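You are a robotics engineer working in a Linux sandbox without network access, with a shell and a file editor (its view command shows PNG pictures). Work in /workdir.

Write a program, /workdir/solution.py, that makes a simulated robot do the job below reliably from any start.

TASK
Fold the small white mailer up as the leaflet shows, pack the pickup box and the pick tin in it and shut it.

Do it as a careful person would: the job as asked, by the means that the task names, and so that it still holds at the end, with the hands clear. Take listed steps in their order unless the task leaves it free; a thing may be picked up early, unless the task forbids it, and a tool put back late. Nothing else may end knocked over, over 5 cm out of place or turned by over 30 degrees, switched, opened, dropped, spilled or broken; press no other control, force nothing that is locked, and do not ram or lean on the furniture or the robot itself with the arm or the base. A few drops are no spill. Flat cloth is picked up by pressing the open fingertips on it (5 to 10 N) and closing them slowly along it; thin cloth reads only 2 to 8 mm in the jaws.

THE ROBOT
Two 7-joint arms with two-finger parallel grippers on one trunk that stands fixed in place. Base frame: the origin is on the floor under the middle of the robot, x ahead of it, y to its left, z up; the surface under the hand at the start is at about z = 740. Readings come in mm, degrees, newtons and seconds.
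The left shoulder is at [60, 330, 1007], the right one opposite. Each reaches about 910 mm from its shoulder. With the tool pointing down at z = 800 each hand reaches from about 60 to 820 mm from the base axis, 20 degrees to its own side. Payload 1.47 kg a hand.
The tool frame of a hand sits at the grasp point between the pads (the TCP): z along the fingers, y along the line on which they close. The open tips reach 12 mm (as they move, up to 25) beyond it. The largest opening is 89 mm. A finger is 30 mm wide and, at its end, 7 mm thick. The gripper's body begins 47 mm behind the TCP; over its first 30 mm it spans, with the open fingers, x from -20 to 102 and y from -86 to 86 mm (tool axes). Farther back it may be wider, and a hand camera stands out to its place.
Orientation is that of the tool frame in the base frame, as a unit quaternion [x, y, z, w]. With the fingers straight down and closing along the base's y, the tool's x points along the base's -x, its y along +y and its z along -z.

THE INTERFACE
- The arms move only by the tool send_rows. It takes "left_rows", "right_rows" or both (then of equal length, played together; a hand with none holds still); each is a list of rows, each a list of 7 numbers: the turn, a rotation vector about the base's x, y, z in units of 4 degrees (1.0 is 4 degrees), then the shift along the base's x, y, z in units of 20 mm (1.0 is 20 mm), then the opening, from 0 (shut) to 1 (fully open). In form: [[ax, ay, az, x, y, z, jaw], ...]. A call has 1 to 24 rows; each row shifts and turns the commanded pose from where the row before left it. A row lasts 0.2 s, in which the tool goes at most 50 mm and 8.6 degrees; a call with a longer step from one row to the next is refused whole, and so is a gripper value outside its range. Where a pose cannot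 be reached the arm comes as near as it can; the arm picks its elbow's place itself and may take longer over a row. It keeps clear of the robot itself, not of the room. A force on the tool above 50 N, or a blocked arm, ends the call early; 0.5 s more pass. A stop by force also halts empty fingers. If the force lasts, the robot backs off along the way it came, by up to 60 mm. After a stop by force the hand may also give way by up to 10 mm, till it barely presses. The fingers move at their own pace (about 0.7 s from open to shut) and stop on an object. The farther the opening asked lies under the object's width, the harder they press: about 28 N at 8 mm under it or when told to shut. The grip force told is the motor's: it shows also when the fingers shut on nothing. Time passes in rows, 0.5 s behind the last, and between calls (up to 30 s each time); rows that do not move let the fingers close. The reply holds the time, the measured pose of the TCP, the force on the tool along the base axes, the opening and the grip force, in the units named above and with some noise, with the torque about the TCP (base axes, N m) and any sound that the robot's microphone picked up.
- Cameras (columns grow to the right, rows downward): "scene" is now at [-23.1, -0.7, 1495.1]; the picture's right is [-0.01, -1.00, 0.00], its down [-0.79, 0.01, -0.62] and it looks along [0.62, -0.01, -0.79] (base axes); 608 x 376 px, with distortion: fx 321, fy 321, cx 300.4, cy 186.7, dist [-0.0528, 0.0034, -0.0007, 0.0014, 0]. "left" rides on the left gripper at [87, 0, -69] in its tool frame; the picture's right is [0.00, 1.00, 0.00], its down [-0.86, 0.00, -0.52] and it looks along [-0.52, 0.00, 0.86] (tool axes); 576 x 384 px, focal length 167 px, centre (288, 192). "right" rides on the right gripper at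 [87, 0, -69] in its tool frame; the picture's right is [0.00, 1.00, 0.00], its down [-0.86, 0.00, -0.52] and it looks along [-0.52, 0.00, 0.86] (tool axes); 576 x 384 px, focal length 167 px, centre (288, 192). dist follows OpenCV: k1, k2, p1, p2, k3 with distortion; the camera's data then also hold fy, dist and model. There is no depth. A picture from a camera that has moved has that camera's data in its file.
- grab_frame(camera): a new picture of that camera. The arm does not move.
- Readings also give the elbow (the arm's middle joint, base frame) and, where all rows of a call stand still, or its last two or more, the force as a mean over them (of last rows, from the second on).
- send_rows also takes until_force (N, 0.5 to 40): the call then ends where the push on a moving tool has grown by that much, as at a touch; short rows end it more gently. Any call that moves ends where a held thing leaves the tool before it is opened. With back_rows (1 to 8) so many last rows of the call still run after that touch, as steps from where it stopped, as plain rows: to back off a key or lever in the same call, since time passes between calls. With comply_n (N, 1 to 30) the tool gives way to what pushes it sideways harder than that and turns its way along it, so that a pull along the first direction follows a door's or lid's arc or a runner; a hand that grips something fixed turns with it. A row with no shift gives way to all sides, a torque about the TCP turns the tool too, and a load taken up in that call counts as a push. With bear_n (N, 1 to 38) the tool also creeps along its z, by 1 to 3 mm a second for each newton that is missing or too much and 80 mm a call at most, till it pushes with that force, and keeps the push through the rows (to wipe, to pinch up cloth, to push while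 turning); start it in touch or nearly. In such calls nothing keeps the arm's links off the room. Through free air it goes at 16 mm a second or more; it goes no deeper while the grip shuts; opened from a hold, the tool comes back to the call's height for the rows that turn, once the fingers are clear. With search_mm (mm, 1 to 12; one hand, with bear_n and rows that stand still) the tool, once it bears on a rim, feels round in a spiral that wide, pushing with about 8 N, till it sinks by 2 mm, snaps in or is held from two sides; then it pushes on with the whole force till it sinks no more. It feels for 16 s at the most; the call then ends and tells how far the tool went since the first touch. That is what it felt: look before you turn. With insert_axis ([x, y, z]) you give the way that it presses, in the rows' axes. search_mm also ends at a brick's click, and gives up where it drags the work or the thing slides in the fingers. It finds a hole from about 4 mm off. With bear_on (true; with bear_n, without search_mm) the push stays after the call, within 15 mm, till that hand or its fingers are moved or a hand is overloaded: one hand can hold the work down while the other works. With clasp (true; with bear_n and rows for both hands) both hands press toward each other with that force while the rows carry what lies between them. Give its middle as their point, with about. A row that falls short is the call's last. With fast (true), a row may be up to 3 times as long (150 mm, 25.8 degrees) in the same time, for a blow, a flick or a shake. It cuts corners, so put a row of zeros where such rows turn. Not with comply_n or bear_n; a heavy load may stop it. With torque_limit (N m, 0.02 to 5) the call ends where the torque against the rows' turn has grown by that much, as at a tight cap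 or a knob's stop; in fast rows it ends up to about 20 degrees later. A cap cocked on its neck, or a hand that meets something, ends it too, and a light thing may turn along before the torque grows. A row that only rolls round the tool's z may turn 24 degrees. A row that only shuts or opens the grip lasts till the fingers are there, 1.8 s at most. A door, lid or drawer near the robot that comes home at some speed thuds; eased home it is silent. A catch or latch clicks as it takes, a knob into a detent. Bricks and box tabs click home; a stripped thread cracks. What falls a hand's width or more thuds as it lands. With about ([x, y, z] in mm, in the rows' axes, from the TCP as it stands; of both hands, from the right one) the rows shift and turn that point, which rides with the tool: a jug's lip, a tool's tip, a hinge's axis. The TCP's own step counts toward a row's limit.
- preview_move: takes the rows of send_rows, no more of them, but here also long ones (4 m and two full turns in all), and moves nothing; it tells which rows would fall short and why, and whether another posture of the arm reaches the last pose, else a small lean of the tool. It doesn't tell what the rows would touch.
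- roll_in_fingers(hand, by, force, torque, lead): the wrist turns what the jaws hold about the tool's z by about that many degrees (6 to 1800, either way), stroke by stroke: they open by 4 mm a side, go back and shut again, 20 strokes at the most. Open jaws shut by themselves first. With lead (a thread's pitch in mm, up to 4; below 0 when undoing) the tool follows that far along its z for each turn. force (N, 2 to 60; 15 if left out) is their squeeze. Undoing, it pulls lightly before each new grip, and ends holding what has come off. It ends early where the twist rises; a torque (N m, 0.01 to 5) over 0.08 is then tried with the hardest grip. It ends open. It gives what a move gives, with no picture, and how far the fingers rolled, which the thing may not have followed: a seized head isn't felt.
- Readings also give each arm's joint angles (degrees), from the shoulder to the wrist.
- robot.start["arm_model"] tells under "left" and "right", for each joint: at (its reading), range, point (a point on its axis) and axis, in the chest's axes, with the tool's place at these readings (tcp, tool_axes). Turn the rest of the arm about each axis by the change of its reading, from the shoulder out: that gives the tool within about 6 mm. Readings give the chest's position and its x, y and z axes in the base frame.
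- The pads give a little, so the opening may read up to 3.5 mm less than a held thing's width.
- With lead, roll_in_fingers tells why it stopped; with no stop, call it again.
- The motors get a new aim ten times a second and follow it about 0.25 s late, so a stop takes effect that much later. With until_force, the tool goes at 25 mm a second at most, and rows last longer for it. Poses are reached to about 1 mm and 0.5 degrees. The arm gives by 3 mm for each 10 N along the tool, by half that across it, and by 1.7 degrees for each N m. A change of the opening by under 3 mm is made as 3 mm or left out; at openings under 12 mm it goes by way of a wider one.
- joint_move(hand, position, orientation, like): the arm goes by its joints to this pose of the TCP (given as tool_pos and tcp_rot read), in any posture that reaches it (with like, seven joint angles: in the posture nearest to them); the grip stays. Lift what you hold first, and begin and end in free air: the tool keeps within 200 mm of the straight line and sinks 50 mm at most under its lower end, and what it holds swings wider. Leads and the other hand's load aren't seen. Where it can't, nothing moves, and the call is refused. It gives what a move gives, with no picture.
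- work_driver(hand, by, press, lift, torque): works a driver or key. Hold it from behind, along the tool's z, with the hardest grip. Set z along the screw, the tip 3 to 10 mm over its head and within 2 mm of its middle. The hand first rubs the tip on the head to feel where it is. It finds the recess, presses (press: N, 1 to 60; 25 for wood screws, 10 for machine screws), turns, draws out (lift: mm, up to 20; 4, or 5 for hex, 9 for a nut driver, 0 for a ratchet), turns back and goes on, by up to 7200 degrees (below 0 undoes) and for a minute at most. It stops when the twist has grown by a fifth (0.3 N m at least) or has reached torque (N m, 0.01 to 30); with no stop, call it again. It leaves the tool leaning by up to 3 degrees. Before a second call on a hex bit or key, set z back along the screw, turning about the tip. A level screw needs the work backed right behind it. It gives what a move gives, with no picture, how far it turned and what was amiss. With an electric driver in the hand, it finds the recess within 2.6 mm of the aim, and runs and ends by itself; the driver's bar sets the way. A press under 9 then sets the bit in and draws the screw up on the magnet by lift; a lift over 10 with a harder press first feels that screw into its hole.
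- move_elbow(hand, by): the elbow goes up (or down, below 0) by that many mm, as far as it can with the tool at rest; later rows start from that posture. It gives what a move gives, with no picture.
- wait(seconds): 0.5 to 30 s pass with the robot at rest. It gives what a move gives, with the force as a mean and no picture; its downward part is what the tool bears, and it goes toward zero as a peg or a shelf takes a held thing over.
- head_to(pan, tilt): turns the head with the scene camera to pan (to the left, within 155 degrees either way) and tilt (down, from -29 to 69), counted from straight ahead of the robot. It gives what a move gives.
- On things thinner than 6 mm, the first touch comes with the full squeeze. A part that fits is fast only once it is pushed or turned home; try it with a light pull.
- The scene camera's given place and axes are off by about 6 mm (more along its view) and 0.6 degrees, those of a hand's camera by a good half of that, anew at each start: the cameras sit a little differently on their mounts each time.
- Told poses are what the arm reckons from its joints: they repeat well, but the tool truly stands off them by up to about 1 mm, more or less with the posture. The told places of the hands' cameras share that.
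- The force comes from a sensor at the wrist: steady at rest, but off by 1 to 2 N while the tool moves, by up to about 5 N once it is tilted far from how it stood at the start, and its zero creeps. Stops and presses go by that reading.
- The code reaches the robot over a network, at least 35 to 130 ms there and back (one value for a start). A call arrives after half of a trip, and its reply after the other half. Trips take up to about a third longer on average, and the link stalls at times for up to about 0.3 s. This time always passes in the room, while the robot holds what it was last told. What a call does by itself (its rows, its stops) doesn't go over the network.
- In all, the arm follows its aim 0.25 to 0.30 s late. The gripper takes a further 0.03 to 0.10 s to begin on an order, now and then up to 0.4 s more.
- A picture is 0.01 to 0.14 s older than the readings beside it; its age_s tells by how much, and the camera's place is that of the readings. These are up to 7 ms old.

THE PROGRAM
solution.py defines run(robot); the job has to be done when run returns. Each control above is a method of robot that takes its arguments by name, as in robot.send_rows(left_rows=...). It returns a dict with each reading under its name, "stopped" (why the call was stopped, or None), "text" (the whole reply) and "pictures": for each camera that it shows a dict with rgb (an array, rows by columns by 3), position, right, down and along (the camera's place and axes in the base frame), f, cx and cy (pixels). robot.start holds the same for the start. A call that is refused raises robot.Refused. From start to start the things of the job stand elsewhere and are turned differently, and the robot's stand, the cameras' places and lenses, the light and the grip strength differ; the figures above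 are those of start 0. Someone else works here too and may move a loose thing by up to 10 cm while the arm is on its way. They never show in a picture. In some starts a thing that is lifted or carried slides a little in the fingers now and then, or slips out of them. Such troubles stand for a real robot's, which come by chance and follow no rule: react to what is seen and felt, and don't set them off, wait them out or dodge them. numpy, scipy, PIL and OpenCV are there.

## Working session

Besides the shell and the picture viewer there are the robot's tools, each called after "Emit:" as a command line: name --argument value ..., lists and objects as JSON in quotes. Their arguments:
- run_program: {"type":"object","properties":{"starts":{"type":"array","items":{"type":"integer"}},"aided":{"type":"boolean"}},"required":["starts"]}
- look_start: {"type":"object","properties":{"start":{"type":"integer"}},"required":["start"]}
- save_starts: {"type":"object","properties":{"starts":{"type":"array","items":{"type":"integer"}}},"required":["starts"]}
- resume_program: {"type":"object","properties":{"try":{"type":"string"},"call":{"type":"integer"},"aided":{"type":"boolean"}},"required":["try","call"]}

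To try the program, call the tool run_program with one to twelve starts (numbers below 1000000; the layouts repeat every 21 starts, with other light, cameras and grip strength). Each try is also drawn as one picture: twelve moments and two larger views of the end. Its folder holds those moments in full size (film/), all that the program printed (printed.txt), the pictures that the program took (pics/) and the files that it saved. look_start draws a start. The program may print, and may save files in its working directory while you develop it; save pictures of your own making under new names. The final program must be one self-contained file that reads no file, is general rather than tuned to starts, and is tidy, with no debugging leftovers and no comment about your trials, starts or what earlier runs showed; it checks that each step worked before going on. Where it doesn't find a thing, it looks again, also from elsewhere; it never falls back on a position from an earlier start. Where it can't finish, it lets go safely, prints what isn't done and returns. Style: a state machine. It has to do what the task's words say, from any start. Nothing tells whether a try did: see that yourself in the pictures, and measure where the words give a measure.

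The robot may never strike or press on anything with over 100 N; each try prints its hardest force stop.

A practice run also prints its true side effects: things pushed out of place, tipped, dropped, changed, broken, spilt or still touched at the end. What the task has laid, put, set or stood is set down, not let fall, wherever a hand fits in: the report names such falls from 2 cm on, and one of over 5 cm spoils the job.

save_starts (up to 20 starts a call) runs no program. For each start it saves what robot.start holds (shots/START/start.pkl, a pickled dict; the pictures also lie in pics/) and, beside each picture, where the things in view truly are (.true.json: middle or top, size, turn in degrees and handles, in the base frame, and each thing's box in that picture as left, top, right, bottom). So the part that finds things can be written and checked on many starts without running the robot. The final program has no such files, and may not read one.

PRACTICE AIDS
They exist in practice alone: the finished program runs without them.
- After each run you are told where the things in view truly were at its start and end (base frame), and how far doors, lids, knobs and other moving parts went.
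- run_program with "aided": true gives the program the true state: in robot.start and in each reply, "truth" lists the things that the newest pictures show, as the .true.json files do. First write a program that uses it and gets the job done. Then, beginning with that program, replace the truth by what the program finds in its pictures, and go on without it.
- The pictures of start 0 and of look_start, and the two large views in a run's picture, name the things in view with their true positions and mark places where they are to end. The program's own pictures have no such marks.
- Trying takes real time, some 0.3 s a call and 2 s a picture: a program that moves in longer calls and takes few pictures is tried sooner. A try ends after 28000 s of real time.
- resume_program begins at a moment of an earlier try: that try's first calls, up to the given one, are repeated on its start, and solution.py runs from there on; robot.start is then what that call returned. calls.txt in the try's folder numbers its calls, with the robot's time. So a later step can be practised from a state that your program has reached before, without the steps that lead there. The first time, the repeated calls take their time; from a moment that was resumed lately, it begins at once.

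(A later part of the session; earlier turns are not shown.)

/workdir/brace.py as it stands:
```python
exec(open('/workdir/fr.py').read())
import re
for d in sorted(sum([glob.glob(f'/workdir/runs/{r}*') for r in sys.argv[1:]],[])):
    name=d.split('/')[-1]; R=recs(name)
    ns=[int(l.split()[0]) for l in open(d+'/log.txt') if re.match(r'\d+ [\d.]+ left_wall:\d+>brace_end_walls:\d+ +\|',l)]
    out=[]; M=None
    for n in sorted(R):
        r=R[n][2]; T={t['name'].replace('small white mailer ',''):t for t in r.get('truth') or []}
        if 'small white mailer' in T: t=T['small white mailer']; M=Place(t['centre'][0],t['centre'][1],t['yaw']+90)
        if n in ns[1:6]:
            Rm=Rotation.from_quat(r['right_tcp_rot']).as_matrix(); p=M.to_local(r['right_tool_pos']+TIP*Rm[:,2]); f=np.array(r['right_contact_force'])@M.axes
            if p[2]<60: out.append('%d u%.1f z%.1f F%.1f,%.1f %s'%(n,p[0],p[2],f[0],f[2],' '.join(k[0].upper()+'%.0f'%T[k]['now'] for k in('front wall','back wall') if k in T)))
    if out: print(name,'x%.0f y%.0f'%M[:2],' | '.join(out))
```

```bash
cd /workdir && python3 lg.py 069_start47 200 358 -v | grep "brace\|SETBACK\|=====\|locate: err\|roll_inner" | grep -v "1456" | cut -c1-190; cat vf.py an.py | head -60
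```

```text
   locate: err 1.2,-0.6,0.7 before -0.4,58.0,-4.4
   locate: err -1.5,1.8,0.5 before -0.8,-0.4,-0.3
213 left_wall:1466>brace_end_walls:1446  |R 1,-150,149 F-0,0,-0 w87.5 #
   locate: err 1.4,-0.8,-0.3 before -0.5,1.7,-0.5
215 left_wall:1466>brace_end_walls:1450  |R 4,-87,41 F-3,0,9 w88.4 # li=9 lbe=90 B=82
216 left_wall:1466>brace_end_walls:1451  |R 4,-87,48 F3,0,9 w60.4 # rfe=75 ro=0 B=93
219 left_wall:1466>brace_end_walls:1450  |R 3,-88,43 F-0,0,10 w88.1 # B=86
220 left_wall:1466>brace_end_walls:1451  |R 3,-87,53 F0,0,18 w57.1 # rbe=80 rfe=77 L=-24
223 left_wall:1466>brace_end_walls:1450  |R 1,-88,42 F-0,-1,9 w90.1 # rbe=80
224 left_wall:1466>brace_end_walls:1451  |R 3,-87,54 F-0,-0,3 w55.4 # lt=54 rfe=77 >> stopped in row 6 (right hand): the held thing left the tool
225 left_wall:1466>brace_end_walls:1451  |L -2,80,80 F0,1,1 w49.5 |R 2,-87,52 F4,-0,16 w57.8 # rfe=77 L=-24
228 left_wall:1466>brace_end_walls:1450  |R -1,-88,43 F-1,1,10 w88.4 # rbe=79 rfe=77 B=88
229 left_wall:1466>brace_end_walls:1451  |R 0,-87,52 F2,-1,15 w57.1 # rbe=80 rfe=78 L=-23
!!!!! SETBACK the end walls do not stand upright
===== LEFT_WALL after call 237 lfe=77 rbe=79 L=-20 B=76 F=78 lbe=77 rfe=76 lo=51 li=1 lt=30
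   locate: err -0.4,-1.3,1.0 before 0.8,33.7,-2.3
   locate: err 0.1,-1.3,0.8 before -0.4,-1.3,1.0
   locate: err -2.9,2.4,1.0 before 0.4,0.6,-0.2
278 left_wall:1466>brace_end_walls:1446  |R -0,-149,150 F-1,0,-0 w87.5 #
   locate: err 0.9,-1.3,0.2 before -0.1,0.9,0.0
280 left_wall:1466>brace_end_walls:1450  |R 3,-87,41 F-2,1,9 w90.4 # lbe=90 B=82
281 left_wall:1466>brace_end_walls:1451  |R 5,-87,50 F-0,-0,5 w47.5 # ro=0 L=-24 >> stopped in row 6 (right hand): the held thing left the tool
282 left_wall:1466>brace_end_walls:1451  |L -1,79,81 F1,0,1 w50.2 |R 4,-87,47 F3,1,12 w57.8 # L=-27
285 left_wall:1466>brace_end_walls:1450  |R 4,-88,44 F0,0,10 w87.5 # lt=55 B=86
286 left_wall:1466>brace_end_walls:1451  |R 5,-87,53 F-1,-0,2 w54.8 # rfe=76 L=-24 >> stopped in row 5 (right hand): the held thing left the tool
287 left_wall:1466>brace_end_walls:1451  |L -1,79,81 F-0,1,1 w49.5 |R 4,-87,53 F3,-0,16 w56.8 # L=-27
289 left_wall:1466>brace_end_walls:1450  |R 1,-88,43 F-2,-0,14 w88.4 # B=88
290 left_wall:1466>brace_end_walls:1451  |R 1,-88,53 F-0,0,19 w57.1 # rbe=79 rfe=78 L=-26
293 left_wall:1466>brace_end_walls:1450  |R -0,-88,43 F0,0,8 w89.1 # rfe=78 B=86
294 left_wall:1466>brace_end_walls:1451  |R -2,-88,51 F-1,-0,16 w57.1 # rbe=80 L=-24
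!!!!! SETBACK the end walls do not stand upright
===== LEFT_WALL after call 302 lfe=77 rbe=79 L=-20 B=76 F=78 lbe=77 rfe=76 lo=51 li=1 lt=31
   locate: err 1.4,-1.2,-0.2 before 2.4,32.2,-1.8
   locate: err 1.2,-0.8,-0.1 before 1.4,-1.2,-0.2
   locate: err -1.9,1.8,0.8 before 0.2,-0.6,-0.1
343 left_wall:1466>brace_end_walls:1446  |R -0,-151,150 F-0,0,-0 w87.5 #
   locate: err 0.3,-0.7,-0.2 before -2.1,0.9,-0.2
345 left_wall:1466>brace_end_walls:1450  |R 3,-88,41 F-2,1,9 w88.4 # rbe=77 lbe=90 B=83
346 left_wall:1466>brace_end_walls:1451  |R 1,-88,47 F-1,-0,3 w56.8 # ro=0 L=-21 >> stopped in row 6 (right hand): the held thing left the tool
347 left_wall:1466>brace_end_walls:1451  |L -3,78,80 F0,1,2 w49.5 |R 0,-88,45 F-0,-0,8 w57.8 # li=9 L=-22
348 left_wall:1466>brace_end_walls:1454  |R -0,-88,44 F-1,-1,8 w64.0 # L=-20
349 left_wall:1467>roll_inner_wall:1416  |L 0,71,66 F1,1,1 w52.8 |r -0,-88,44 F-1,-0,8 w64.0 # li=10 lt=70
350 left_wall:1467>roll_inner_wall:1418  |L 1,73,10 F2,2,2 w35.3 |r 0,-88,44 F0,-1,7 w64.0 # M@515,-126,14,0 li=56 lt=97 rfe=77 B=89 F=85
351 left_wall:1467>roll_inner_wall:1420  |L -0,85,15 F1,-0,-2 w9.6 |r -0,-88,43 F-1,-0,8 w64.0 # M@515,-126,743,14,1 li=110 lt=71 rbe=80 rfe=80 ro=2
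352 left_wall:1467>roll_inner_wall:1422  |L 1,83,12 F0,0,-1 w13.5 |r -0,-88,43 F-1,0,8 w64.0 # M@515,-127,742,14,0 li=103 lo=90 lt=76 rfe=79 ro=1
353 left_wall:1467>roll_inner_wall:1423  |L 0,80,90 F1,1,-0 w39.6 |r -0,-88,43 F-0,0,7 w64.0 #
354 left_wall:1467>roll_inner_wall:1424  |L 1,80,94 F1,0,0.0 |r -0,-88,43 F-0,0.0,7 w64.0 #
355 left_wall:1467>roll_inner_wall:1425  |L 0,80,71 F1,1,-0 |r -0,-88,43 F-1,-0,8 w64.0 #
356 left_wall:1467>roll_inner_wall:1425  |L 1,80,61 F5,-5,17 |r -0,-88,43 F0,-0,6 w63.7 # M@515,-127,14,0 lt=83 li=96 >> heard: click, click
357 left_wall:1467>roll_inner_wall:1425  |L 1,80,61 F3,-2,17 |r -0,-88,43 F0,-0,6 w63.7 # lt=84 li=95
358 left_wall:1467>roll_inner_wall:1425  |L 1,80,61 F3,-2,16 |r -0,-88,43 F1,0,6 w63.7 #
359 681.6 left_wall:1467>roll_inner_wall:1425  |L 0.5,79.4,60.4 F1.0,-0.0,17.4 w0.0 |r -0.0,-87.8,43.3 F0.7,-0.2,6.2 w63.7 # lt=89 li=91
"""vf.py RUN n n ... [t]: draw frames with the model at the true place (t: with true folds)"""
exec(open('/workdir/fr.py').read())
K={'F':'front','B':'back','L':'lid','T':'flap'}
for c,s in (('l',1),('r',-1)):
    K.update({c+'fe':('front ear',s),c+'be':('back ear',s),c+'w':('wing',s),c+'o':('outer',s),c+'t':('top',s),c+'i':('inner',s)})
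def tf(r): return {K[k]:v for k,v in r['A'].items()}
if __name__=='__main__':
    ims=[]; F=None
    for a in sys.argv[1:]:
        if a=='t': continue
        if a[0]=='0' and len(a)>=3: F=frames(a); continue
        r=F[int(a)]; v=view(r)
        ims.append(draw(v,mailer_faces(tf(r) if 't' in sys.argv else r['folds'],r['loose']),CARD_TINT,true(r),sc=1.6))
    grid(ims,2)
"""an.py RUN a b keys: log lines with exact angles"""
exec(open('/workdir/fr.py').read())
import re
S={'F':'front wall','B':'back wall','L':'lid','T':'tuck flap'}
for s in ('left','right'):
    for n,k in (('front ear','fe'),('back ear','be'),('lid wing','w'),('outer wall','o'),('wall top','t'),('inner wall','i')): S[s[0]+k]=f'{s} {n}'
R=recs(sys.argv[1]); d=sorted(glob.glob(f'/workdir/runs/{sys.argv[1]}'+('' if 'start' in sys.argv[1] else '*')))[0]
for l in open(d+'/log.txt'):
    m=re.match(r'(\d+) [\d.]+ \S* (.*?)#',l)
    if not m or not int(sys.argv[2])<=int(m[1])<=int(sys.argv[3]): continue
    r=R[int(m[1])][2]; T={t['name'].replace('small white mailer ',''):t.get('now') for t in r.get('truth') or []}
    print(m[1],m[2].strip(),'#',' '.join(f'{k}={T.get(S[k])}' for k in sys.argv[4:]),'g%.0f/%.0f'%(r.get('left_grip_force',0),r.get('right_grip_force',0)),'CLICK'*('click' in r['text']))
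```

```bash
cd /workdir && python3 an.py 069_start47 172 189 F B rfe rbe L | cut -c1-200; python3 an.py 069_start47 343 350 F B rfe rbe L| cut -c1-200; for s in 51 55 58 69; do echo $s; n=$(grep "brace_end_walls:1450" runs/069_start$s/log.txt | head -1 | cut -d' ' -f1); python3 an.py 069_start$s $((n-2)) $((n+4)) F B rfe rbe L | cut -c1-200; done
```

```text
172 |R 0.5,-150.3,150.0 F-0.2,-0.1,-0.7 w87.5 # F=87.2 B=67.0 rfe=76.6 rbe=78.3 L=-18.1 g0/0 
173 right # F=87.2 B=67.0 rfe=76.6 rbe=78.3 L=-18.1 g0/0 
174 |R 3.7,-87.0,40.4 F0.1,-0.2,6.2 w90.1 # F=None B=81.4 rfe=77.3 rbe=79.3 L=None g0/3 
175 |R 3.2,-86.7,47.7 F2.4,-0.0,8.6 w57.8 # F=None B=92.6 rfe=77.5 rbe=80.0 L=None g0/2 
176 |R -1.0,-87.6,77.6 F-0.3,-0.2,-0.4 w55.1 # F=None B=None rfe=75.0 rbe=78.7 L=-20.3 g0/0 
177 |L -2.2,81.3,80.9 F0.2,0.8,1.6 w50.2 |R -1.0,-87.6,77.6 F-0.3,-0.2,-0.6 w55.1 # F=None B=None rfe=75.0 rbe=78.6 L=-20.3 g0/0 
178 |R 2.5,-87.2,43.1 F-1.2,-1.9,10.7 w88.4 # F=None B=87.2 rfe=76.9 rbe=79.2 L=None g0/5 
179 |R 2.8,-86.2,52.2 F1.0,-1.5,18.3 w57.8 # F=None B=92.6 rfe=78.2 rbe=80.8 L=None g0/5 
180 |R -3.7,-87.8,77.0 F-0.7,0.0,-0.6 w55.1 # F=None B=None rfe=74.9 rbe=78.7 L=-20.4 g0/0 
181 |L -2.1,81.6,81.1 F0.2,1.3,1.1 w50.2 |R -2.7,-87.8,76.9 F-0.5,0.0,-0.5 w55.1 # F=None B=None rfe=74.9 rbe=78.7 L=-20.4 g0/0 
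182 |R 1.2,-87.0,43.1 F0.4,-0.8,8.6 w89.1 # F=None B=87.3 rfe=77.6 rbe=81.1 L=None g0/2 
183 |R 1.5,-86.5,51.5 F1.3,-0.6,15.6 w58.1 # F=None B=92.6 rfe=78.6 rbe=81.3 L=None g0/6 
184 |R -5.1,-88.0,76.5 F-0.3,-0.1,-0.5 w54.5 # F=None B=None rfe=75.3 rbe=78.7 L=-20.4 g0/0 
185 |L -2.1,81.7,80.9 F-0.3,1.2,0.9 w50.2 |R -5.0,-87.9,76.6 F-0.2,0.0,-0.6 w54.5 # F=None B=None rfe=75.3 rbe=78.7 L=-20.4 g0/0 
186 |R 0.3,-88.1,43.0 F-2.9,-2.9,12.6 w89.8 # F=92.6 B=None rfe=76.2 rbe=79.0 L=None g0/7 
187 |R -0.9,-86.5,52.8 F-1.2,-2.6,19.3 w57.8 # F=None B=None rfe=77.8 rbe=82.0 L=-22.5 g0/7 
188 |R -6.0,-88.4,76.1 F-0.3,-0.1,-0.4 w54.8 # F=None B=None rfe=74.1 rbe=78.7 L=-20.6 g0/0 
189 |L -2.0,81.4,80.9 F-0.3,0.6,1.8 w50.5 |R -6.0,-88.2,77.7 F-0.6,0.0,-0.3 w54.8 # F=None B=None rfe=74.1 rbe=78.7 L=-20.5 g1/0 
343 |R -0.1,-151.0,150.0 F-0.5,0.0,-0.2 w87.5 # F=82.0 B=69.2 rfe=76.0 rbe=78.4 L=-19.4 g0/0 
344 right # F=82.0 B=69.2 rfe=76.0 rbe=78.4 L=-19.4 g0/0 
345 |R 3.0,-88.1,41.4 F-2.4,1.2,9.1 w88.4 # F=None B=82.9 rfe=76.7 rbe=77.3 L=None g0/4 
346 |R 1.2,-88.2,46.9 F-0.7,-0.0,3.2 w56.8 # F=None B=None rfe=76.4 rbe=77.4 L=-20.8 g0/0 
347 |L -2.6,77.9,80.1 F0.0,1.0,1.6 w49.5 |R 0.5,-88.3,44.8 F-0.4,-0.2,8.2 w57.8 # F=None B=None rfe=76.1 rbe=77.2 L=-22.3 g0/1 
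348 |R -0.1,-88.3,43.8 F-0.6,-0.9,7.5 w64.0 # F=None B=None rfe=76.0 rbe=77.1 L=-20.5 g0/1 
349 |L 0.0,71.3,66.2 F0.8,1.3,1.0 w52.8 |r -0.1,-88.3,43.7 F-0.7,-0.5,7.5 w64.0 # F=None B=None rfe=76.0 rbe=77.1 L=-20.5 g0/0 
350 |L 0.6,72.9,9.7 F1.5,1.9,2.4 w35.3 |r 0.1,-88.4,43.5 F0.0,-0.7,7.0 w64.0 # F=85.3 B=89.2 rfe=76.9 rbe=77.5 L=None g2/0 
51
169 |R 0.8,-149.8,149.8 F-0.2,0.1,-0.3 w87.6 # F=85.8 B=63.0 rfe=77.4 rbe=75.8 L=-12.7 g0/0 
170 right # F=85.8 B=63.0 rfe=77.4 rbe=75.8 L=-12.7 g0/0 
171 |R 2.7,-86.8,40.9 F-3.3,-1.0,9.4 w89.6 # F=92.6 B=None rfe=78.7 rbe=76.2 L=None g0/5 
172 |R 1.7,-86.4,45.6 F0.9,-1.0,8.2 w57.7 # F=None B=None rfe=78.2 rbe=76.3 L=-16.6 g0/1 
173 |R 0.7,-86.2,44.9 F0.4,-0.1,6.8 w64.1 # F=None B=86.3 rfe=78.0 rbe=76.3 L=None g0/1 
174 |L -0.4,69.9,67.2 F-0.4,0.7,1.0 w53.6 |r 0.6,-86.3,44.9 F0.3,-0.1,6.6 w64.1 # F=None B=None rfe=78.0 rbe=76.3 L=-14.7 g0/1 
175 |L -0.2,70.7,10.0 F0.1,0.1,0.3 w36.0 |r 0.5,-86.5,44.6 F0.1,-0.1,6.5 w64.1 # F=89.1 B=86.6 rfe=78.8 rbe=77.2 L=None g1/0 
55
172 |R -0.0,-150.2,149.0 F-0.0,-0.1,0.1 w87.6 # F=85.1 B=66.2 rfe=79.1 rbe=78.3 L=-19.8 g0/0 
173 right # F=84.0 B=66.2 rfe=79.1 rbe=78.3 L=-19.8 g0/0 
174 |R 3.7,-87.7,39.5 F0.1,-0.7,6.5 w89.2 # F=None B=81.2 rfe=78.5 rbe=76.0 L=None g0/2 
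175 |R 0.1,-87.5,44.3 F0.5,0.3,6.1 w58.0 # F=92.3 B=None rfe=78.3 rbe=76.2 L=None g0/0 
176 |R 0.2,-87.7,43.9 F0.1,-0.5,5.4 w64.0 # F=89.8 B=None rfe=78.1 rbe=75.8 L=None g0/0 
177 |L 1.0,72.6,67.1 F0.5,1.1,1.6 w53.6 |r 0.2,-87.7,43.9 F0.3,-0.5,5.5 w64.0 # F=None B=None rfe=78.2 rbe=75.8 L=-21.7 g0/1 
178 |L 0.9,72.7,10.5 F-0.9,-0.9,1.2 w36.4 |r 0.2,-87.7,43.8 F0.4,-0.1,5.1 w63.6 # F=89.9 B=89.2 rfe=78.2 rbe=75.8 L=None g1/0 
58
179 |R -0.2,-149.1,149.6 F1.1,-0.1,-0.5 w87.5 # F=87.3 B=65.2 rfe=81.8 rbe=76.0 L=-15.3 g1/0 
180 right # F=87.2 B=65.2 rfe=81.8 rbe=76.0 L=-15.3 g0/0 
181 |R 1.4,-85.5,40.7 F-2.9,-1.7,9.7 w88.3 # F=92.6 B=None rfe=82.7 rbe=77.7 L=None g0/6 
182 |R -0.3,-85.4,44.2 F1.0,-0.1,6.5 w57.5 # F=92.3 B=None rfe=82.1 rbe=77.2 L=None g0/1 
183 |R -0.8,-85.1,43.5 F1.0,0.4,5.3 w64.5 # F=89.4 B=None rfe=82.2 rbe=77.4 L=None g0/0 
184 |L 2.4,72.3,67.7 F-0.4,1.0,2.1 w53.7 |r -0.8,-85.2,43.5 F0.7,-0.1,5.5 w64.5 # F=None B=None rfe=82.1 rbe=77.2 L=-17.5 g0/1 
185 |L 2.1,72.6,11.4 F-0.0,0.4,3.4 w34.8 |r -0.9,-85.8,43.6 F0.7,-0.2,4.3 w64.0 # F=89.7 B=88.2 rfe=81.3 rbe=76.4 L=None g2/0 
69
188 |R -0.4,-150.6,149.6 F0.6,0.0,0.3 w88.3 # F=89.5 B=65.8 rfe=77.9 rbe=77.3 L=-16.8 g0/0 
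189 right # F=89.4 B=65.8 rfe=77.9 rbe=77.3 L=-16.8 g0/0 
190 |R 1.9,-86.4,41.0 F-1.0,1.4,6.0 w89.6 # F=92.5 B=None rfe=78.8 rbe=78.9 L=None g1/1 
191 |R 0.8,-86.7,45.4 F-0.0,0.9,8.4 w57.7 # F=None B=88.1 rfe=77.3 rbe=77.3 L=None g0/0 
192 |R 0.7,-87.0,44.9 F-0.3,-0.1,7.0 w63.5 # F=None B=86.1 rfe=76.7 rbe=76.5 L=None g0/0 
193 |L 0.3,71.3,67.4 F0.5,1.2,1.5 w53.3 |r 0.7,-87.1,44.9 F-0.1,-0.4,7.1 w63.5 # F=None B=None rfe=76.5 rbe=76.4 L=-19.2 g0/1 
194 |L 0.3,71.9,11.0 F0.7,1.4,3.4 w34.7 |r 0.8,-87.6,44.7 F-0.1,-0.5,6.8 w63.5 # F=89.1 B=86.6 rfe=76.0 rbe=76.1 L=None g2/1 
```

```bash
cd /workdir; ls runs/069_start47/pics | sed -n 1,200p | tr '\n' ' ' | cut -c1-1500
```

```text
000_left.json 000_left.png 000_right.json 000_right.png 000_scene.json 000_scene.png 005_scene.json 005_scene.png 007_left.json 007_left.png 008_right.json 008_right.png 011_left.json 011_left.png 012_right.json 012_right.png 013_left.json 013_left.png 014_right.json 014_right.png 022_right.json 022_right.png 024_right.json 024_right.png 036_left.json 036_left.png 037_right.json 037_right.png 044_left.json 044_left.png 045_right.json 045_right.png 052_left.json 052_left.png 053_right.json 053_right.png 061_left.json 061_left.png 062_right.json 062_right.png 072_right.json 072_right.png 098_left.json 098_left.png 099_right.json 099_right.png 114_left.json 114_left.png 115_right.json 115_right.png 122_left.json 122_left.png 130_left.json 130_left.png 131_right.json 131_right.png 142_left.json 142_left.png 143_right.json 143_right.png 151_right.json 151_right.png 161_right.json 161_right.png 167_left.json 167_left.png 168_right.json 168_right.png 177_left.json 177_left.png 186_left.json 186_left.png 193_left.json 193_left.png 194_right.json 194_right.png 196_left.json 196_left.png 203_left.json 203_left.png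 208_right.json 208_right.png 239_left.json 239_left.png 240_right.json 240_right.png 242_left.json 242_left.png 243_scene.json 243_scene.png 248_left.json 248_left.png 253_right.json 253_right.png 284_left.json 284_left.png 285_right.json 285_right.png 291_right.json 291_right.png 294_right.json 294_right.png 308_left.json 308_left.png 309_right.json 309_right.png 312_left.js
```

```bash
cd /workdir && python3 brace.py 066 067 | cut -c1-200; n=$(grep "brace_end_walls" runs/066_start9/log.txt | head -1 | cut -d' ' -f1); python3 an.py 066_start9 $n $((n+14)) F B rfe rbe lt li | cut -c1-200; grep -n "def brace_end_walls" -A18 src_066/p5_job.py
```

```text
066_start1 x537 y8 173 u1.6 z41.0 F-2.8,8.4 F93 | 174 u-0.8 z44.7 F-0.6,6.6  | 175 u-1.2 z43.7 F-0.6,5.7 F90
066_start10 x485 y7 175 u5.5 z40.6 F-2.5,9.4 B81 | 176 u3.1 z45.1 F0.9,7.1 B92 | 177 u2.0 z45.3 F0.4,6.9 B89
066_start11 x456 y9 199 u2.5 z41.0 F-3.5,10.5 F93 | 200 u1.1 z45.2 F0.3,9.7 B88 | 201 u0.2 z45.0 F-0.1,8.1 F88
066_start15 x472 y9 178 u3.1 z41.1 F-2.0,11.1 B82 | 179 u1.7 z44.9 F1.6,7.2 B92 | 180 u0.5 z44.6 F1.0,6.5 B90
066_start2 x480 y11 191 u2.7 z41.3 F-4.5,11.8 F93 | 192 u2.5 z46.9 F-0.8,4.1 B87 | 193 u1.7 z45.3 F-0.4,9.4 B89 | 194 u0.9 z44.3 F-0.7,8.1 B87
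066_start3 x491 y10 160 u2.2 z40.0 F-1.8,7.0 B82 | 161 u-0.1 z45.4 F0.6,7.2 B92 | 162 u-0.7 z45.1 F0.2,6.5 B89
066_start4 x468 y8 176 u3.5 z40.8 F-3.8,10.4 F93 | 177 u2.0 z45.5 F0.4,8.8 B87 | 178 u1.3 z45.1 F0.1,6.5 B85
066_start5 x504 y14 175 u3.0 z40.7 F-2.9,8.7 B80 | 176 u0.7 z44.5 F0.5,7.9 B91 | 177 u0.4 z44.2 F0.1,7.0 B89
066_start6 x494 y10 187 u4.2 z40.2 F-1.0,7.4 B82 | 188 u0.7 z44.9 F0.3,8.3 B91 | 189 u-0.4 z44.6 F-0.5,7.5 B89
066_start7 x476 y-21 179 u3.3 z40.9 F-3.2,9.3 F93 | 180 u0.5 z44.0 F-1.3,6.7 F92 | 181 u0.6 z43.8 F-0.6,5.2 F90
066_start8 x464 y9 177 u2.2 z39.9 F-2.7,9.4 F93 | 178 u-0.2 z44.1 F-0.1,8.0 F92 | 179 u-0.4 z43.8 F0.3,6.2 F90
066_start9 x496 y-7 174 u4.9 z41.7 F-3.8,11.3 B80 | 175 u7.5 z49.8 F0.2,3.8 B90 | 176 u5.1 z48.0 F4.7,12.5 B93 | 177 u2.5 z46.4 F1.2,11.8 B92
067_start0 x481 y10 173 u2.8 z42.1 F-3.9,13.1 F93 | 174 u1.4 z45.0 F1.0,7.9 B89 | 175 u1.2 z44.6 F0.5,7.6 F89
067_start10 x494 y10 173 u1.2 z40.8 F-2.2,9.4 F93 | 174 u-0.3 z44.2 F-0.6,7.2 F92 | 175 u-0.9 z43.9 F0.2,6.2 F90
067_start12 x481 y9 172 u4.1 z42.2 F-3.2,12.4 F93 | 173 u1.6 z44.7 F0.6,7.1 F92 | 174 u1.1 z44.3 F0.3,6.4 F89
067_start13 x481 y11 174 u1.7 z41.4 F-3.0,9.6 F93 | 175 u0.4 z45.1 F-1.0,8.6 B90 | 176 u0.1 z44.6 F0.2,5.8 B84
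067_start16 x474 y11 179 u2.3 z41.4 F-3.7,13.0 F93 | 180 u2.3 z46.0 F0.6,3.5 F90 | 181 u1.8 z44.1 F1.2,8.3 F92 | 182 u1.4 z43.6 F0.8,7.1 F90
067_start17 x481 y10 174 u3.2 z40.5 F-3.2,10.1 B82 | 175 u1.1 z44.0 F0.0,7.3 B91 | 176 u0.6 z44.4 F0.2,6.2 F89
067_start18 x480 y9 159 u1.7 z40.6 F-3.5,11.1 F93 | 160 u0.3 z44.6 F0.4,8.2 B91 | 161 u0.4 z44.4 F0.8,6.4 B89
067_start19 x514 y-4 176 u5.1 z41.0 F-1.9,9.1 B82 | 177 u3.4 z45.5 F0.2,7.7 B92 | 178 u2.7 z45.5 F0.4,7.9 B90
067_start20 x482 y10 175 u2.2 z40.2 F-3.5,11.4 B82 | 176 u-0.1 z44.4 F0.1,6.3  | 177 u-0.9 z44.5 F0.0,5.4 F88
067_start5 x492 y12 179 u2.1 z40.6 F-3.3,9.2 F93 | 180 u0.8 z44.8 F0.0,7.7 B91 | 181 u0.2 z44.1 F-0.1,6.7 B89
067_start7 x502 y-1 178 u0.3 z41.1 F-3.8,9.0 F93 | 179 u-1.1 z45.5 F-0.8,3.6 F91 | 180 u0.0 z44.4 F-0.9,8.9 B90 | 181 u-0.9 z43.6 F-0.8,6.2 F89
067_start9 x495 y10 171 u5.3 z40.7 F-1.9,8.8 B82 | 172 u3.5 z45.9 F1.0,7.7 B92 | 173 u2.6 z45.4 F0.7,6.5 B90
172 |R 0.2,-150.8,149.8 F0.0,0.0,-0.2 w87.6 # F=89.3 B=66.5 rfe=77.3 rbe=77.2 lt=49.5 li=10.3 g0/0 
173 right # F=89.3 B=66.5 rfe=77.3 rbe=77.2 lt=49.5 li=10.3 g0/0 
174 |R 4.8,-87.4,41.7 F-3.7,-1.7,11.3 w89.9 # F=None B=80.2 rfe=77.6 rbe=77.0 lt=50.6 li=9.9 g0/4 
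175 |R 7.4,-86.7,49.8 F0.2,-0.8,3.8 w54.8 # F=None B=90.3 rfe=77.7 rbe=78.7 lt=50.7 li=9.2 g0/0 
176 |L -3.4,83.9,80.0 F1.4,1.1,1.6 w49.3 |R 5.0,-86.2,48.0 F4.7,-0.4,12.5 w56.3 # F=None B=92.6 rfe=78.0 rbe=79.0 lt=51.4 li=9.2 g0/4 
177 |R 2.4,-86.6,46.4 F1.2,-1.3,11.8 w64.1 # F=None B=92.5 rfe=77.8 rbe=79.1 lt=52.0 li=9.1 g0/3 
178 |L -0.4,70.8,67.9 F-0.5,0.9,2.4 w53.6 |r 2.7,-86.5,46.2 F2.4,-0.9,10.8 w64.1 # F=None B=None rfe=77.8 rbe=79.2 lt=64.9 li=12.7 g0/3 
179 |L -0.3,71.7,10.7 F-0.3,-1.1,1.1 w34.5 |r 3.4,-86.6,46.5 F3.4,-0.3,10.8 w64.4 # F=87.6 B=91.4 rfe=77.9 rbe=79.4 lt=74.1 li=80.5 g1/3 
180 |L -0.3,84.5,16.7 F-0.1,-2.0,-2.6 w9.9 |r 2.6,-86.8,46.1 F2.7,-0.6,10.1 w64.1 # F=87.8 B=91.4 rfe=77.9 rbe=80.5 lt=69.3 li=110.7 g13/2 
181 |L -0.1,82.7,11.6 F1.1,0.0,0.8 w13.9 |r 1.9,-85.7,46.2 F2.3,1.1,9.9 w64.1 # F=87.8 B=91.5 rfe=76.8 rbe=79.7 lt=66.8 li=108.1 g1/3 
182 |L 0.4,79.6,89.4 F0.5,0.1,0.2 w39.7 |r 1.2,-86.4,45.6 F1.6,0.4,9.4 w64.1 # F=None B=92.4 rfe=76.1 rbe=79.2 lt=38.1 li=63.2 g0/2 
183 |L 0.1,79.5,94.7 F0.5,0.1,0.4 w0.0 |r 1.2,-86.4,45.6 F1.3,0.2,9.7 w64.1 # F=None B=92.4 rfe=76.1 rbe=79.2 lt=38.1 li=63.2 g22/2 
184 |L 0.3,79.8,70.9 F0.4,-0.1,0.4 w0.0 |r 1.1,-85.9,45.6 F0.8,0.8,10.1 w64.1 # F=None B=92.5 rfe=76.0 rbe=79.2 lt=42.1 li=71.1 g23/2 
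185 |L 0.4,79.7,62.4 F5.6,-1.0,16.7 w0.0 |r -0.1,-86.1,44.9 F-0.1,0.7,8.9 w64.4 # F=None B=92.2 rfe=74.9 rbe=78.2 lt=43.1 li=77.9 g22/2 
186 |L 0.5,79.8,62.4 F4.3,-1.8,17.1 w0.0 |r -0.1,-86.1,44.9 F-0.1,0.7,8.9 w64.4 # F=None B=92.2 rfe=74.8 rbe=78.2 lt=42.7 li=78.2 g22/2 
630:    def brace_end_walls(self):
631-        """The right hand drags its two ears together to their stop and eases off: both end walls then stand upright."""
632-        arms = self.arms
633-
634-        def pads(u, z, jaw, step=40):
635-            return jaws_at((u, -88, z), upright(-Y), jaw, step)
636-
637-        arms.go(RIGHT, self.lookout(RIGHT).but(jaw=88))
638-        self.locate(RIGHT)
639-        for _ in range(3):
640-            arms.go(RIGHT, pads(3, 80, 88), pads(3, 68, 88), pads(3, 49, 88, 5))
641-            arms.go(RIGHT, pads(2, 48, 80), pads(1, 46.5, 72), pads(0, 45, 64), pads(-1, 44, 56), Way(rows=2))
642-            if arms.tip(RIGHT)[2] < 49:
643-                arms.go(RIGHT, pads(-1, 45.5, 62).but(rows=2))
644-                return
645-            arms.go(RIGHT, pads(0, 80, 56))
646-        raise Setback("the end walls do not stand upright")
647-
648-    def left_wall(self):
```

View /workdir/runs/069_start47/pics/177_left.png

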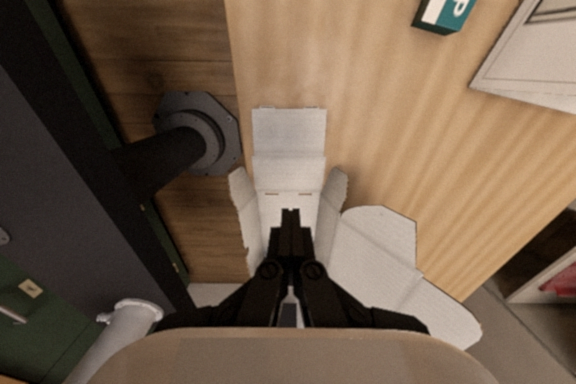

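```bash
cd /workdir && for s in 069_start58 069_start47 069_start69 068_start19 069_start52; do echo "== $s"; python3 lg.py $s -v | grep "right_wall.*roll_inner_wall:14\(2[0-9]\)\|right_wall.*locate\|leave_front" | tail -11 | cut -c1-180; python3 lg.py $s -v | grep -A30 "== RIGHT_WALL" | grep "locate: err" | tail -1; done
```

```text
== 069_start58
115 square_up:1343>leave_front_wall:1333  |L -53,42,92 F0,0,0 w30.0 # M@470,0,0,0 F=79
178 left_wall:1465>leave_front_wall:1333  |R -53,-65,86 F1,-0,-0 w30.0 # M@472,-4,-2,0 li=11 lt=51 ro=0
217 right_wall:1477>roll_inner_wall:1420  |l -52,43,23 F-0,5,7 w2.7 |R 1,-87,15 F2,-4,-2 w9.7 # M@474,-9,742,-3,0 ri=110 rt=70
218 right_wall:1477>roll_inner_wall:1422  |l -52,43,23 F0,4,6 w2.7 |R 1,-85,11 F1,-4,1 w14.3 # M@474,-9,-3,0 ri=99 rt=80 B=89 >> heard: click, click
219 right_wall:1477>roll_inner_wall:1423  |l -52,41,23 F1,0,5 w2.7 |R 0,-80,89 F1,0,-1 w40.5 # M@473,-12,742,-4,0 ro=90
220 right_wall:1477>roll_inner_wall:1424  |l -52,41,23 F1,1,6 w2.7 |R 0,-80,95 F1,-0,-1 #
221 right_wall:1477>roll_inner_wall:1425  |l -52,41,23 F1,0,6 w2.7 |R 0,-79,71 F1,0,-1 #
222 right_wall:1477>roll_inner_wall:1425  |l -53,40,23 F-0,-1,5 w3.2 |R -6,-81,56 F1,3,1 # M@471,-13,742,-4,0
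223 right_wall:1477>roll_inner_wall:1426  |l -53,40,23 F0,-1,6 w2.7 |R -0,-90,110 F1,-0,-1 # M@472,-13,742,-4,0
224 right_wall:1478>leave_front_wall:1333  |L -54,66,86 F0,1,1 w30.0 # M@472,-13,-4,0
   locate: err 0.3,-0.2,-0.4 before 0.4,4.9,0.0
== 069_start47
212 left_wall:1465>leave_front_wall:1333  |R -54,-66,85 F-1,-0,-0 w30.0 # M@505,-58,7,0 lt=55 F=82 L=-20
277 left_wall:1465>leave_front_wall:1333  |R -54,-65,85 F-1,0,-0 w30.0 # M@508,-93,11,0 li=10 lt=55 F=82 L=-20
342 left_wall:1465>leave_front_wall:1333  |R -54,-67,85 F-1,-0,-0 w30.0 # M@515,-125,14,0 li=10 lt=56 F=82 L=-19
381 right_wall:1477>roll_inner_wall:1420  |l -54,43,21 F-1,4,5 w2.6 |R 1,-87,16 F1,-5,-2 w9.6 # M@515,-129,742,14,0 ri=109 rt=71
382 right_wall:1477>roll_inner_wall:1422  |l -54,43,21 F-1,5,4 w2.6 |R 1,-84,11 F1,-4,0 w14.5 # M@516,-128,742,14,0 ri=100 ro=90 rt=79
383 right_wall:1477>roll_inner_wall:1423  |l -54,41,21 F0,2,4 w2.6 |R 1,-79,89 F-1,-0,0 w40.3 # M@516,-130,742,14,0
384 right_wall:1477>roll_inner_wall:1424  |l -54,41,21 F0,2,4 w2.6 |R 1,-78,94 F-1,-0,-0 #
385 right_wall:1477>roll_inner_wall:1425  |R 1,-78,69 F-0,0.0,-0 #
386 right_wall:1477>roll_inner_wall:1425  |l -54,41,21 F1,0,5 w2.6 |R -5,-77,55 F-1,1,4 # M@516,-130,14,0 rt=84 ri=95 B=89 >> heard: click, click
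387 right_wall:1477>roll_inner_wall:1426  |R 1,-89,108 F-1,0.0,-0 # M@516,-130,742,14,0
388 right_wall:1478>leave_front_wall:1333  |L -54,66,85 F-0,1,-1 w30.0 # M@516,-129,14,0
   locate: err 1.0,-0.4,-0.2 before -0.0,2.4,-0.5
== 069_start69
226 right_wall:1477>roll_inner_wall:1422  |R 0,-83,11 F0,-0,0 w13.6 # M@497,-5,742,-1,0 ri=101 ro=90 rt=78
227 right_wall:1477>roll_inner_wall:1423  |R -0,-80,88 F0,-0,0 w39.7 #
228 right_wall:1477>roll_inner_wall:1424  |R -0,-80,94 F-0,-0,-0 #
229 right_wall:1477>roll_inner_wall:1425  |R -1,-80,70 F0,-0,0 #
230 right_wall:1477>roll_inner_wall:1425  |l -53,43,21 F0,0.0,5 w2.8 |R 0,-80,62 F4,2,12 # M@497,-5,-1,0 rt=81 ri=98 >> heard: click, click
231 right_wall:1477>roll_inner_wall:1425  |R -0,-80,62 F4,3,14 #
232 right_wall:1477>roll_inner_wall:1425  |R -0,-80,62 F3,3,16 # rt=82 ri=97
233 right_wall:1477>roll_inner_wall:1425  |l -53,43,20 F-0,0,5 w2.8 |R -0,-80,62 F3,1,16 # rt=86 ri=93
234 right_wall:1477>roll_inner_wall:1425  |R -0,-80,62 F1,2,17 # rt=87 ri=92
235 right_wall:1477>roll_inner_wall:1426  |R 0,-90,110 F-0,-0,0 # M@497,-5,742,-1,0
236 right_wall:1478>leave_front_wall:1333  |L -53,66,86 F0,0,0 w30.1 # M@497,-5,-1,0
   locate: err 1.1,0.5,-0.9 before -0.4,1.2,-0.3
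== 068_start19
230 right_wall:1476>roll_inner_wall:1421  |R 1,-84,10 F0,0,0 w13.6 # M@501,-7,742,-2,0 ri=102 ro=90 rt=77
231 right_wall:1476>roll_inner_wall:1422  |R 1,-81,89 F0,0,-0 w39.7 #
232 right_wall:1476>roll_inner_wall:1423  |l -53,43,22 F0,-0,4 w2.8 |R 0,-81,94 F0,0.0,0 #
233 right_wall:1476>roll_inner_wall:1424  |R -0,-80,70 F0,0,0 #
234 right_wall:1476>roll_inner_wall:1424  |R 0,-80,62 F6,2,14 # M@501,-7,-2,0 rt=81 ri=98 >> heard: click, click
235 right_wall:1476>roll_inner_wall:1424  |R -0,-80,62 F2,2,16 # rt=83 ri=96
236 right_wall:1476>roll_inner_wall:1424  |l -53,42,22 F0.0,-0,5 w2.8 |R 0,-80,62 F4,1,16 # rt=85 ri=94
237 right_wall:1476>roll_inner_wall:1424  |l -53,43,22 F0,-0,4 w2.8 |R 0.0,-80,61 F2,1,17 # rt=87 ri=93
238 right_wall:1476>roll_inner_wall:1424  |l -53,43,22 F0,-1,4 w2.8 |R 0.0,-80,61 F2,2,17 # M@501,-8,-2,0 rt=88 ri=91
239 right_wall:1476>roll_inner_wall:1425  |R 0.0,-91,109 F0,-0,0 # M@501,-8,742,-2,0
240 right_wall:1477>leave_front_wall:1332  |L -55,67,86 F-0,-0,-0 w30.1 # M@501,-7,-2,0
   locate: err 0.7,-0.4,0.3 before -0.1,-0.1,0.4
== 069_start52
209 right_wall:1477>roll_inner_wall:1422  |R -1,-84,11 F-0,-0,-0 w14.0 # M@509,-7,742,0,0 ri=101 ro=90 rt=78
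210 right_wall:1477>roll_inner_wall:1423  |R -1,-81,88 F-0,-0,-0 w40.0 #
211 right_wall:1477>roll_inner_wall:1424  |l -52,42,22 F1,-0,4 w2.8 |R -0,-81,94 F-0,-0,-0 #
212 right_wall:1477>roll_inner_wall:1425  |l -52,42,22 F1,-1,5 w2.8 |R -1,-81,70 F-0,0,-0 #
213 right_wall:1477>roll_inner_wall:1425  |R -0,-80,62 F4,1,13 # M@509,-7,0,0 rt=86 ri=94 >> heard: click, click
214 right_wall:1477>roll_inner_wall:1425  |R -1,-81,61 F4,2,15 # rt=88 ri=91
215 right_wall:1477>roll_inner_wall:1425  |R -1,-80,61 F2,2,16 # rt=91 ri=90
216 right_wall:1477>roll_inner_wall:1425  |R -1,-80,61 F2,2,16 # rt=92 ri=88
217 right_wall:1477>roll_inner_wall:1425  |l -52,42,22 F0,-0,5 w2.8 |R -1,-80,60 F2,1,18 # rt=95 ri=86
218 right_wall:1477>roll_inner_wall:1426  |l -52,42,22 F0,-1,4 w2.8 |R -1,-90,109 F0.0,-0,0 # M@509,-8,742,0,0 rt=94
219 right_wall:1478>leave_front_wall:1333  |L -54,67,85 F-0,-0,-1 w30.0 # M@508,-8,0,0 L=-13
   locate: err 1.5,-0.1,-0.6 before -2.0,1.4,-0.6
```

```bash
cd /workdir && cat fr.py | head -50; cat brace.py
```

```text
"""helpers to replay saved frames offline"""
import sys,glob,pickle
exec(''.join(open(f).read() for f in sorted(glob.glob('/workdir/src/p*.py'))))
np.set_printoptions(precision=1,suppress=True,linewidth=200)
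def frames(run):
    out={}
    for d in sorted(glob.glob(f'/workdir/runs/{run}'+('' if 'start' in run else '*'))):
        f=open(d+'/frames.pkl','rb')
        while True:
            try: r=pickle.load(f); out[r['n']]=r
            except EOFError: break
        return out
def view(r): return View(r['camera'],r['pic'],dict(r['mounts']),r['edge'])
def true(r,name='small white mailer'):
    v=r['T'][name]; return Place(v[0],v[1],v[3])
def draw(v,faces,tint,place,sc=2,crop=None,span=3,flip=True):
    im=cv2.resize(v.picture['rgb'][...,::-1],None,fx=sc,fy=sc,interpolation=cv2.INTER_CUBIC)
    pts,n=v.outline(faces,place)
    px=v.project(place.to_base(pts)) if len(pts) else np.zeros((0,2))
    f=v.edges(px,n,tint,span) if len(pts) else []
    for p,k,e in zip(px,n,f):
        q=tuple(((p+.5)*sc).astype(int))
        cv2.circle(im,q,1,(255,0,0) if np.isinf(e) else (0,0,255) if np.isnan(e) else (0,255,0) if abs(e)<1.3 else (0,255,255),-1)
    if crop:
        c=((v.project(place.to_base(vec(0,0,8))[None])[0])*sc).astype(int); im=cv2.copyMakeBorder(im,*[2000]*4,0)
        im=im[c[1]+2000-crop:c[1]+2000+crop,c[0]+2000-crop:c[0]+2000+crop]
    return im[::-1,::-1].copy() if flip and v.camera!='scene' else im
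def grid(ims,cols,path='/workdir/v/a.png'):
    h=max(i.shape[0] for i in ims); w=max(i.shape[1] for i in ims)
    ims=[cv2.copyMakeBorder(i,0,h-i.shape[0],0,w-i.shape[1],0) for i in ims]
    while len(ims)%cols: ims.append(np.zeros_like(ims[0]))
    cv2.imwrite(path,np.vstack([np.hstack(ims[i:i+cols]) for i in range(0,len(ims),cols)]))
def recs(run):
    f=open(sorted(glob.glob(f'/workdir/runs/{run}'+('' if 'start' in run else '*')))[0]+'/rec.pkl','rb'); out={}
    while True:
        try: r=pickle.load(f); out[r[0]]=r[1:]
        except EOFError: return out
exec(open('/workdir/fr.py').read())
import re
for d in sorted(sum([glob.glob(f'/workdir/runs/{r}*') for r in sys.argv[1:]],[])):
    name=d.split('/')[-1]; R=recs(name)
    ns=[int(l.split()[0]) for l in open(d+'/log.txt') if re.match(r'\d+ [\d.]+ left_wall:\d+>brace_end_walls:\d+ +\|',l)]
    out=[]; M=None
    for n in sorted(R):
        r=R[n][2]; T={t['name'].replace('small white mailer ',''):t for t in r.get('truth') or []}
        if 'small white mailer' in T: t=T['small white mailer']; M=Place(t['centre'][0],t['centre'][1],t['yaw']+90)
        if n in ns[1:6]:
            Rm=Rotation.from_quat(r['right_tcp_rot']).as_matrix(); p=M.to_local(r['right_tool_pos']+TIP*Rm[:,2]); f=np.array(r['right_contact_force'])@M.axes
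            if p[2]<60: out.append('%d u%.1f z%.1f F%.1f,%.1f %s'%(n,p[0],p[2],f[0],f[2],' '.join(k[0].upper()+'%.0f'%T[k]['now'] for k in('front wall','back wall') if k in T)))
    if out: print(name,'x%.0f y%.0f'%M[:2],' | '.join(out))
```

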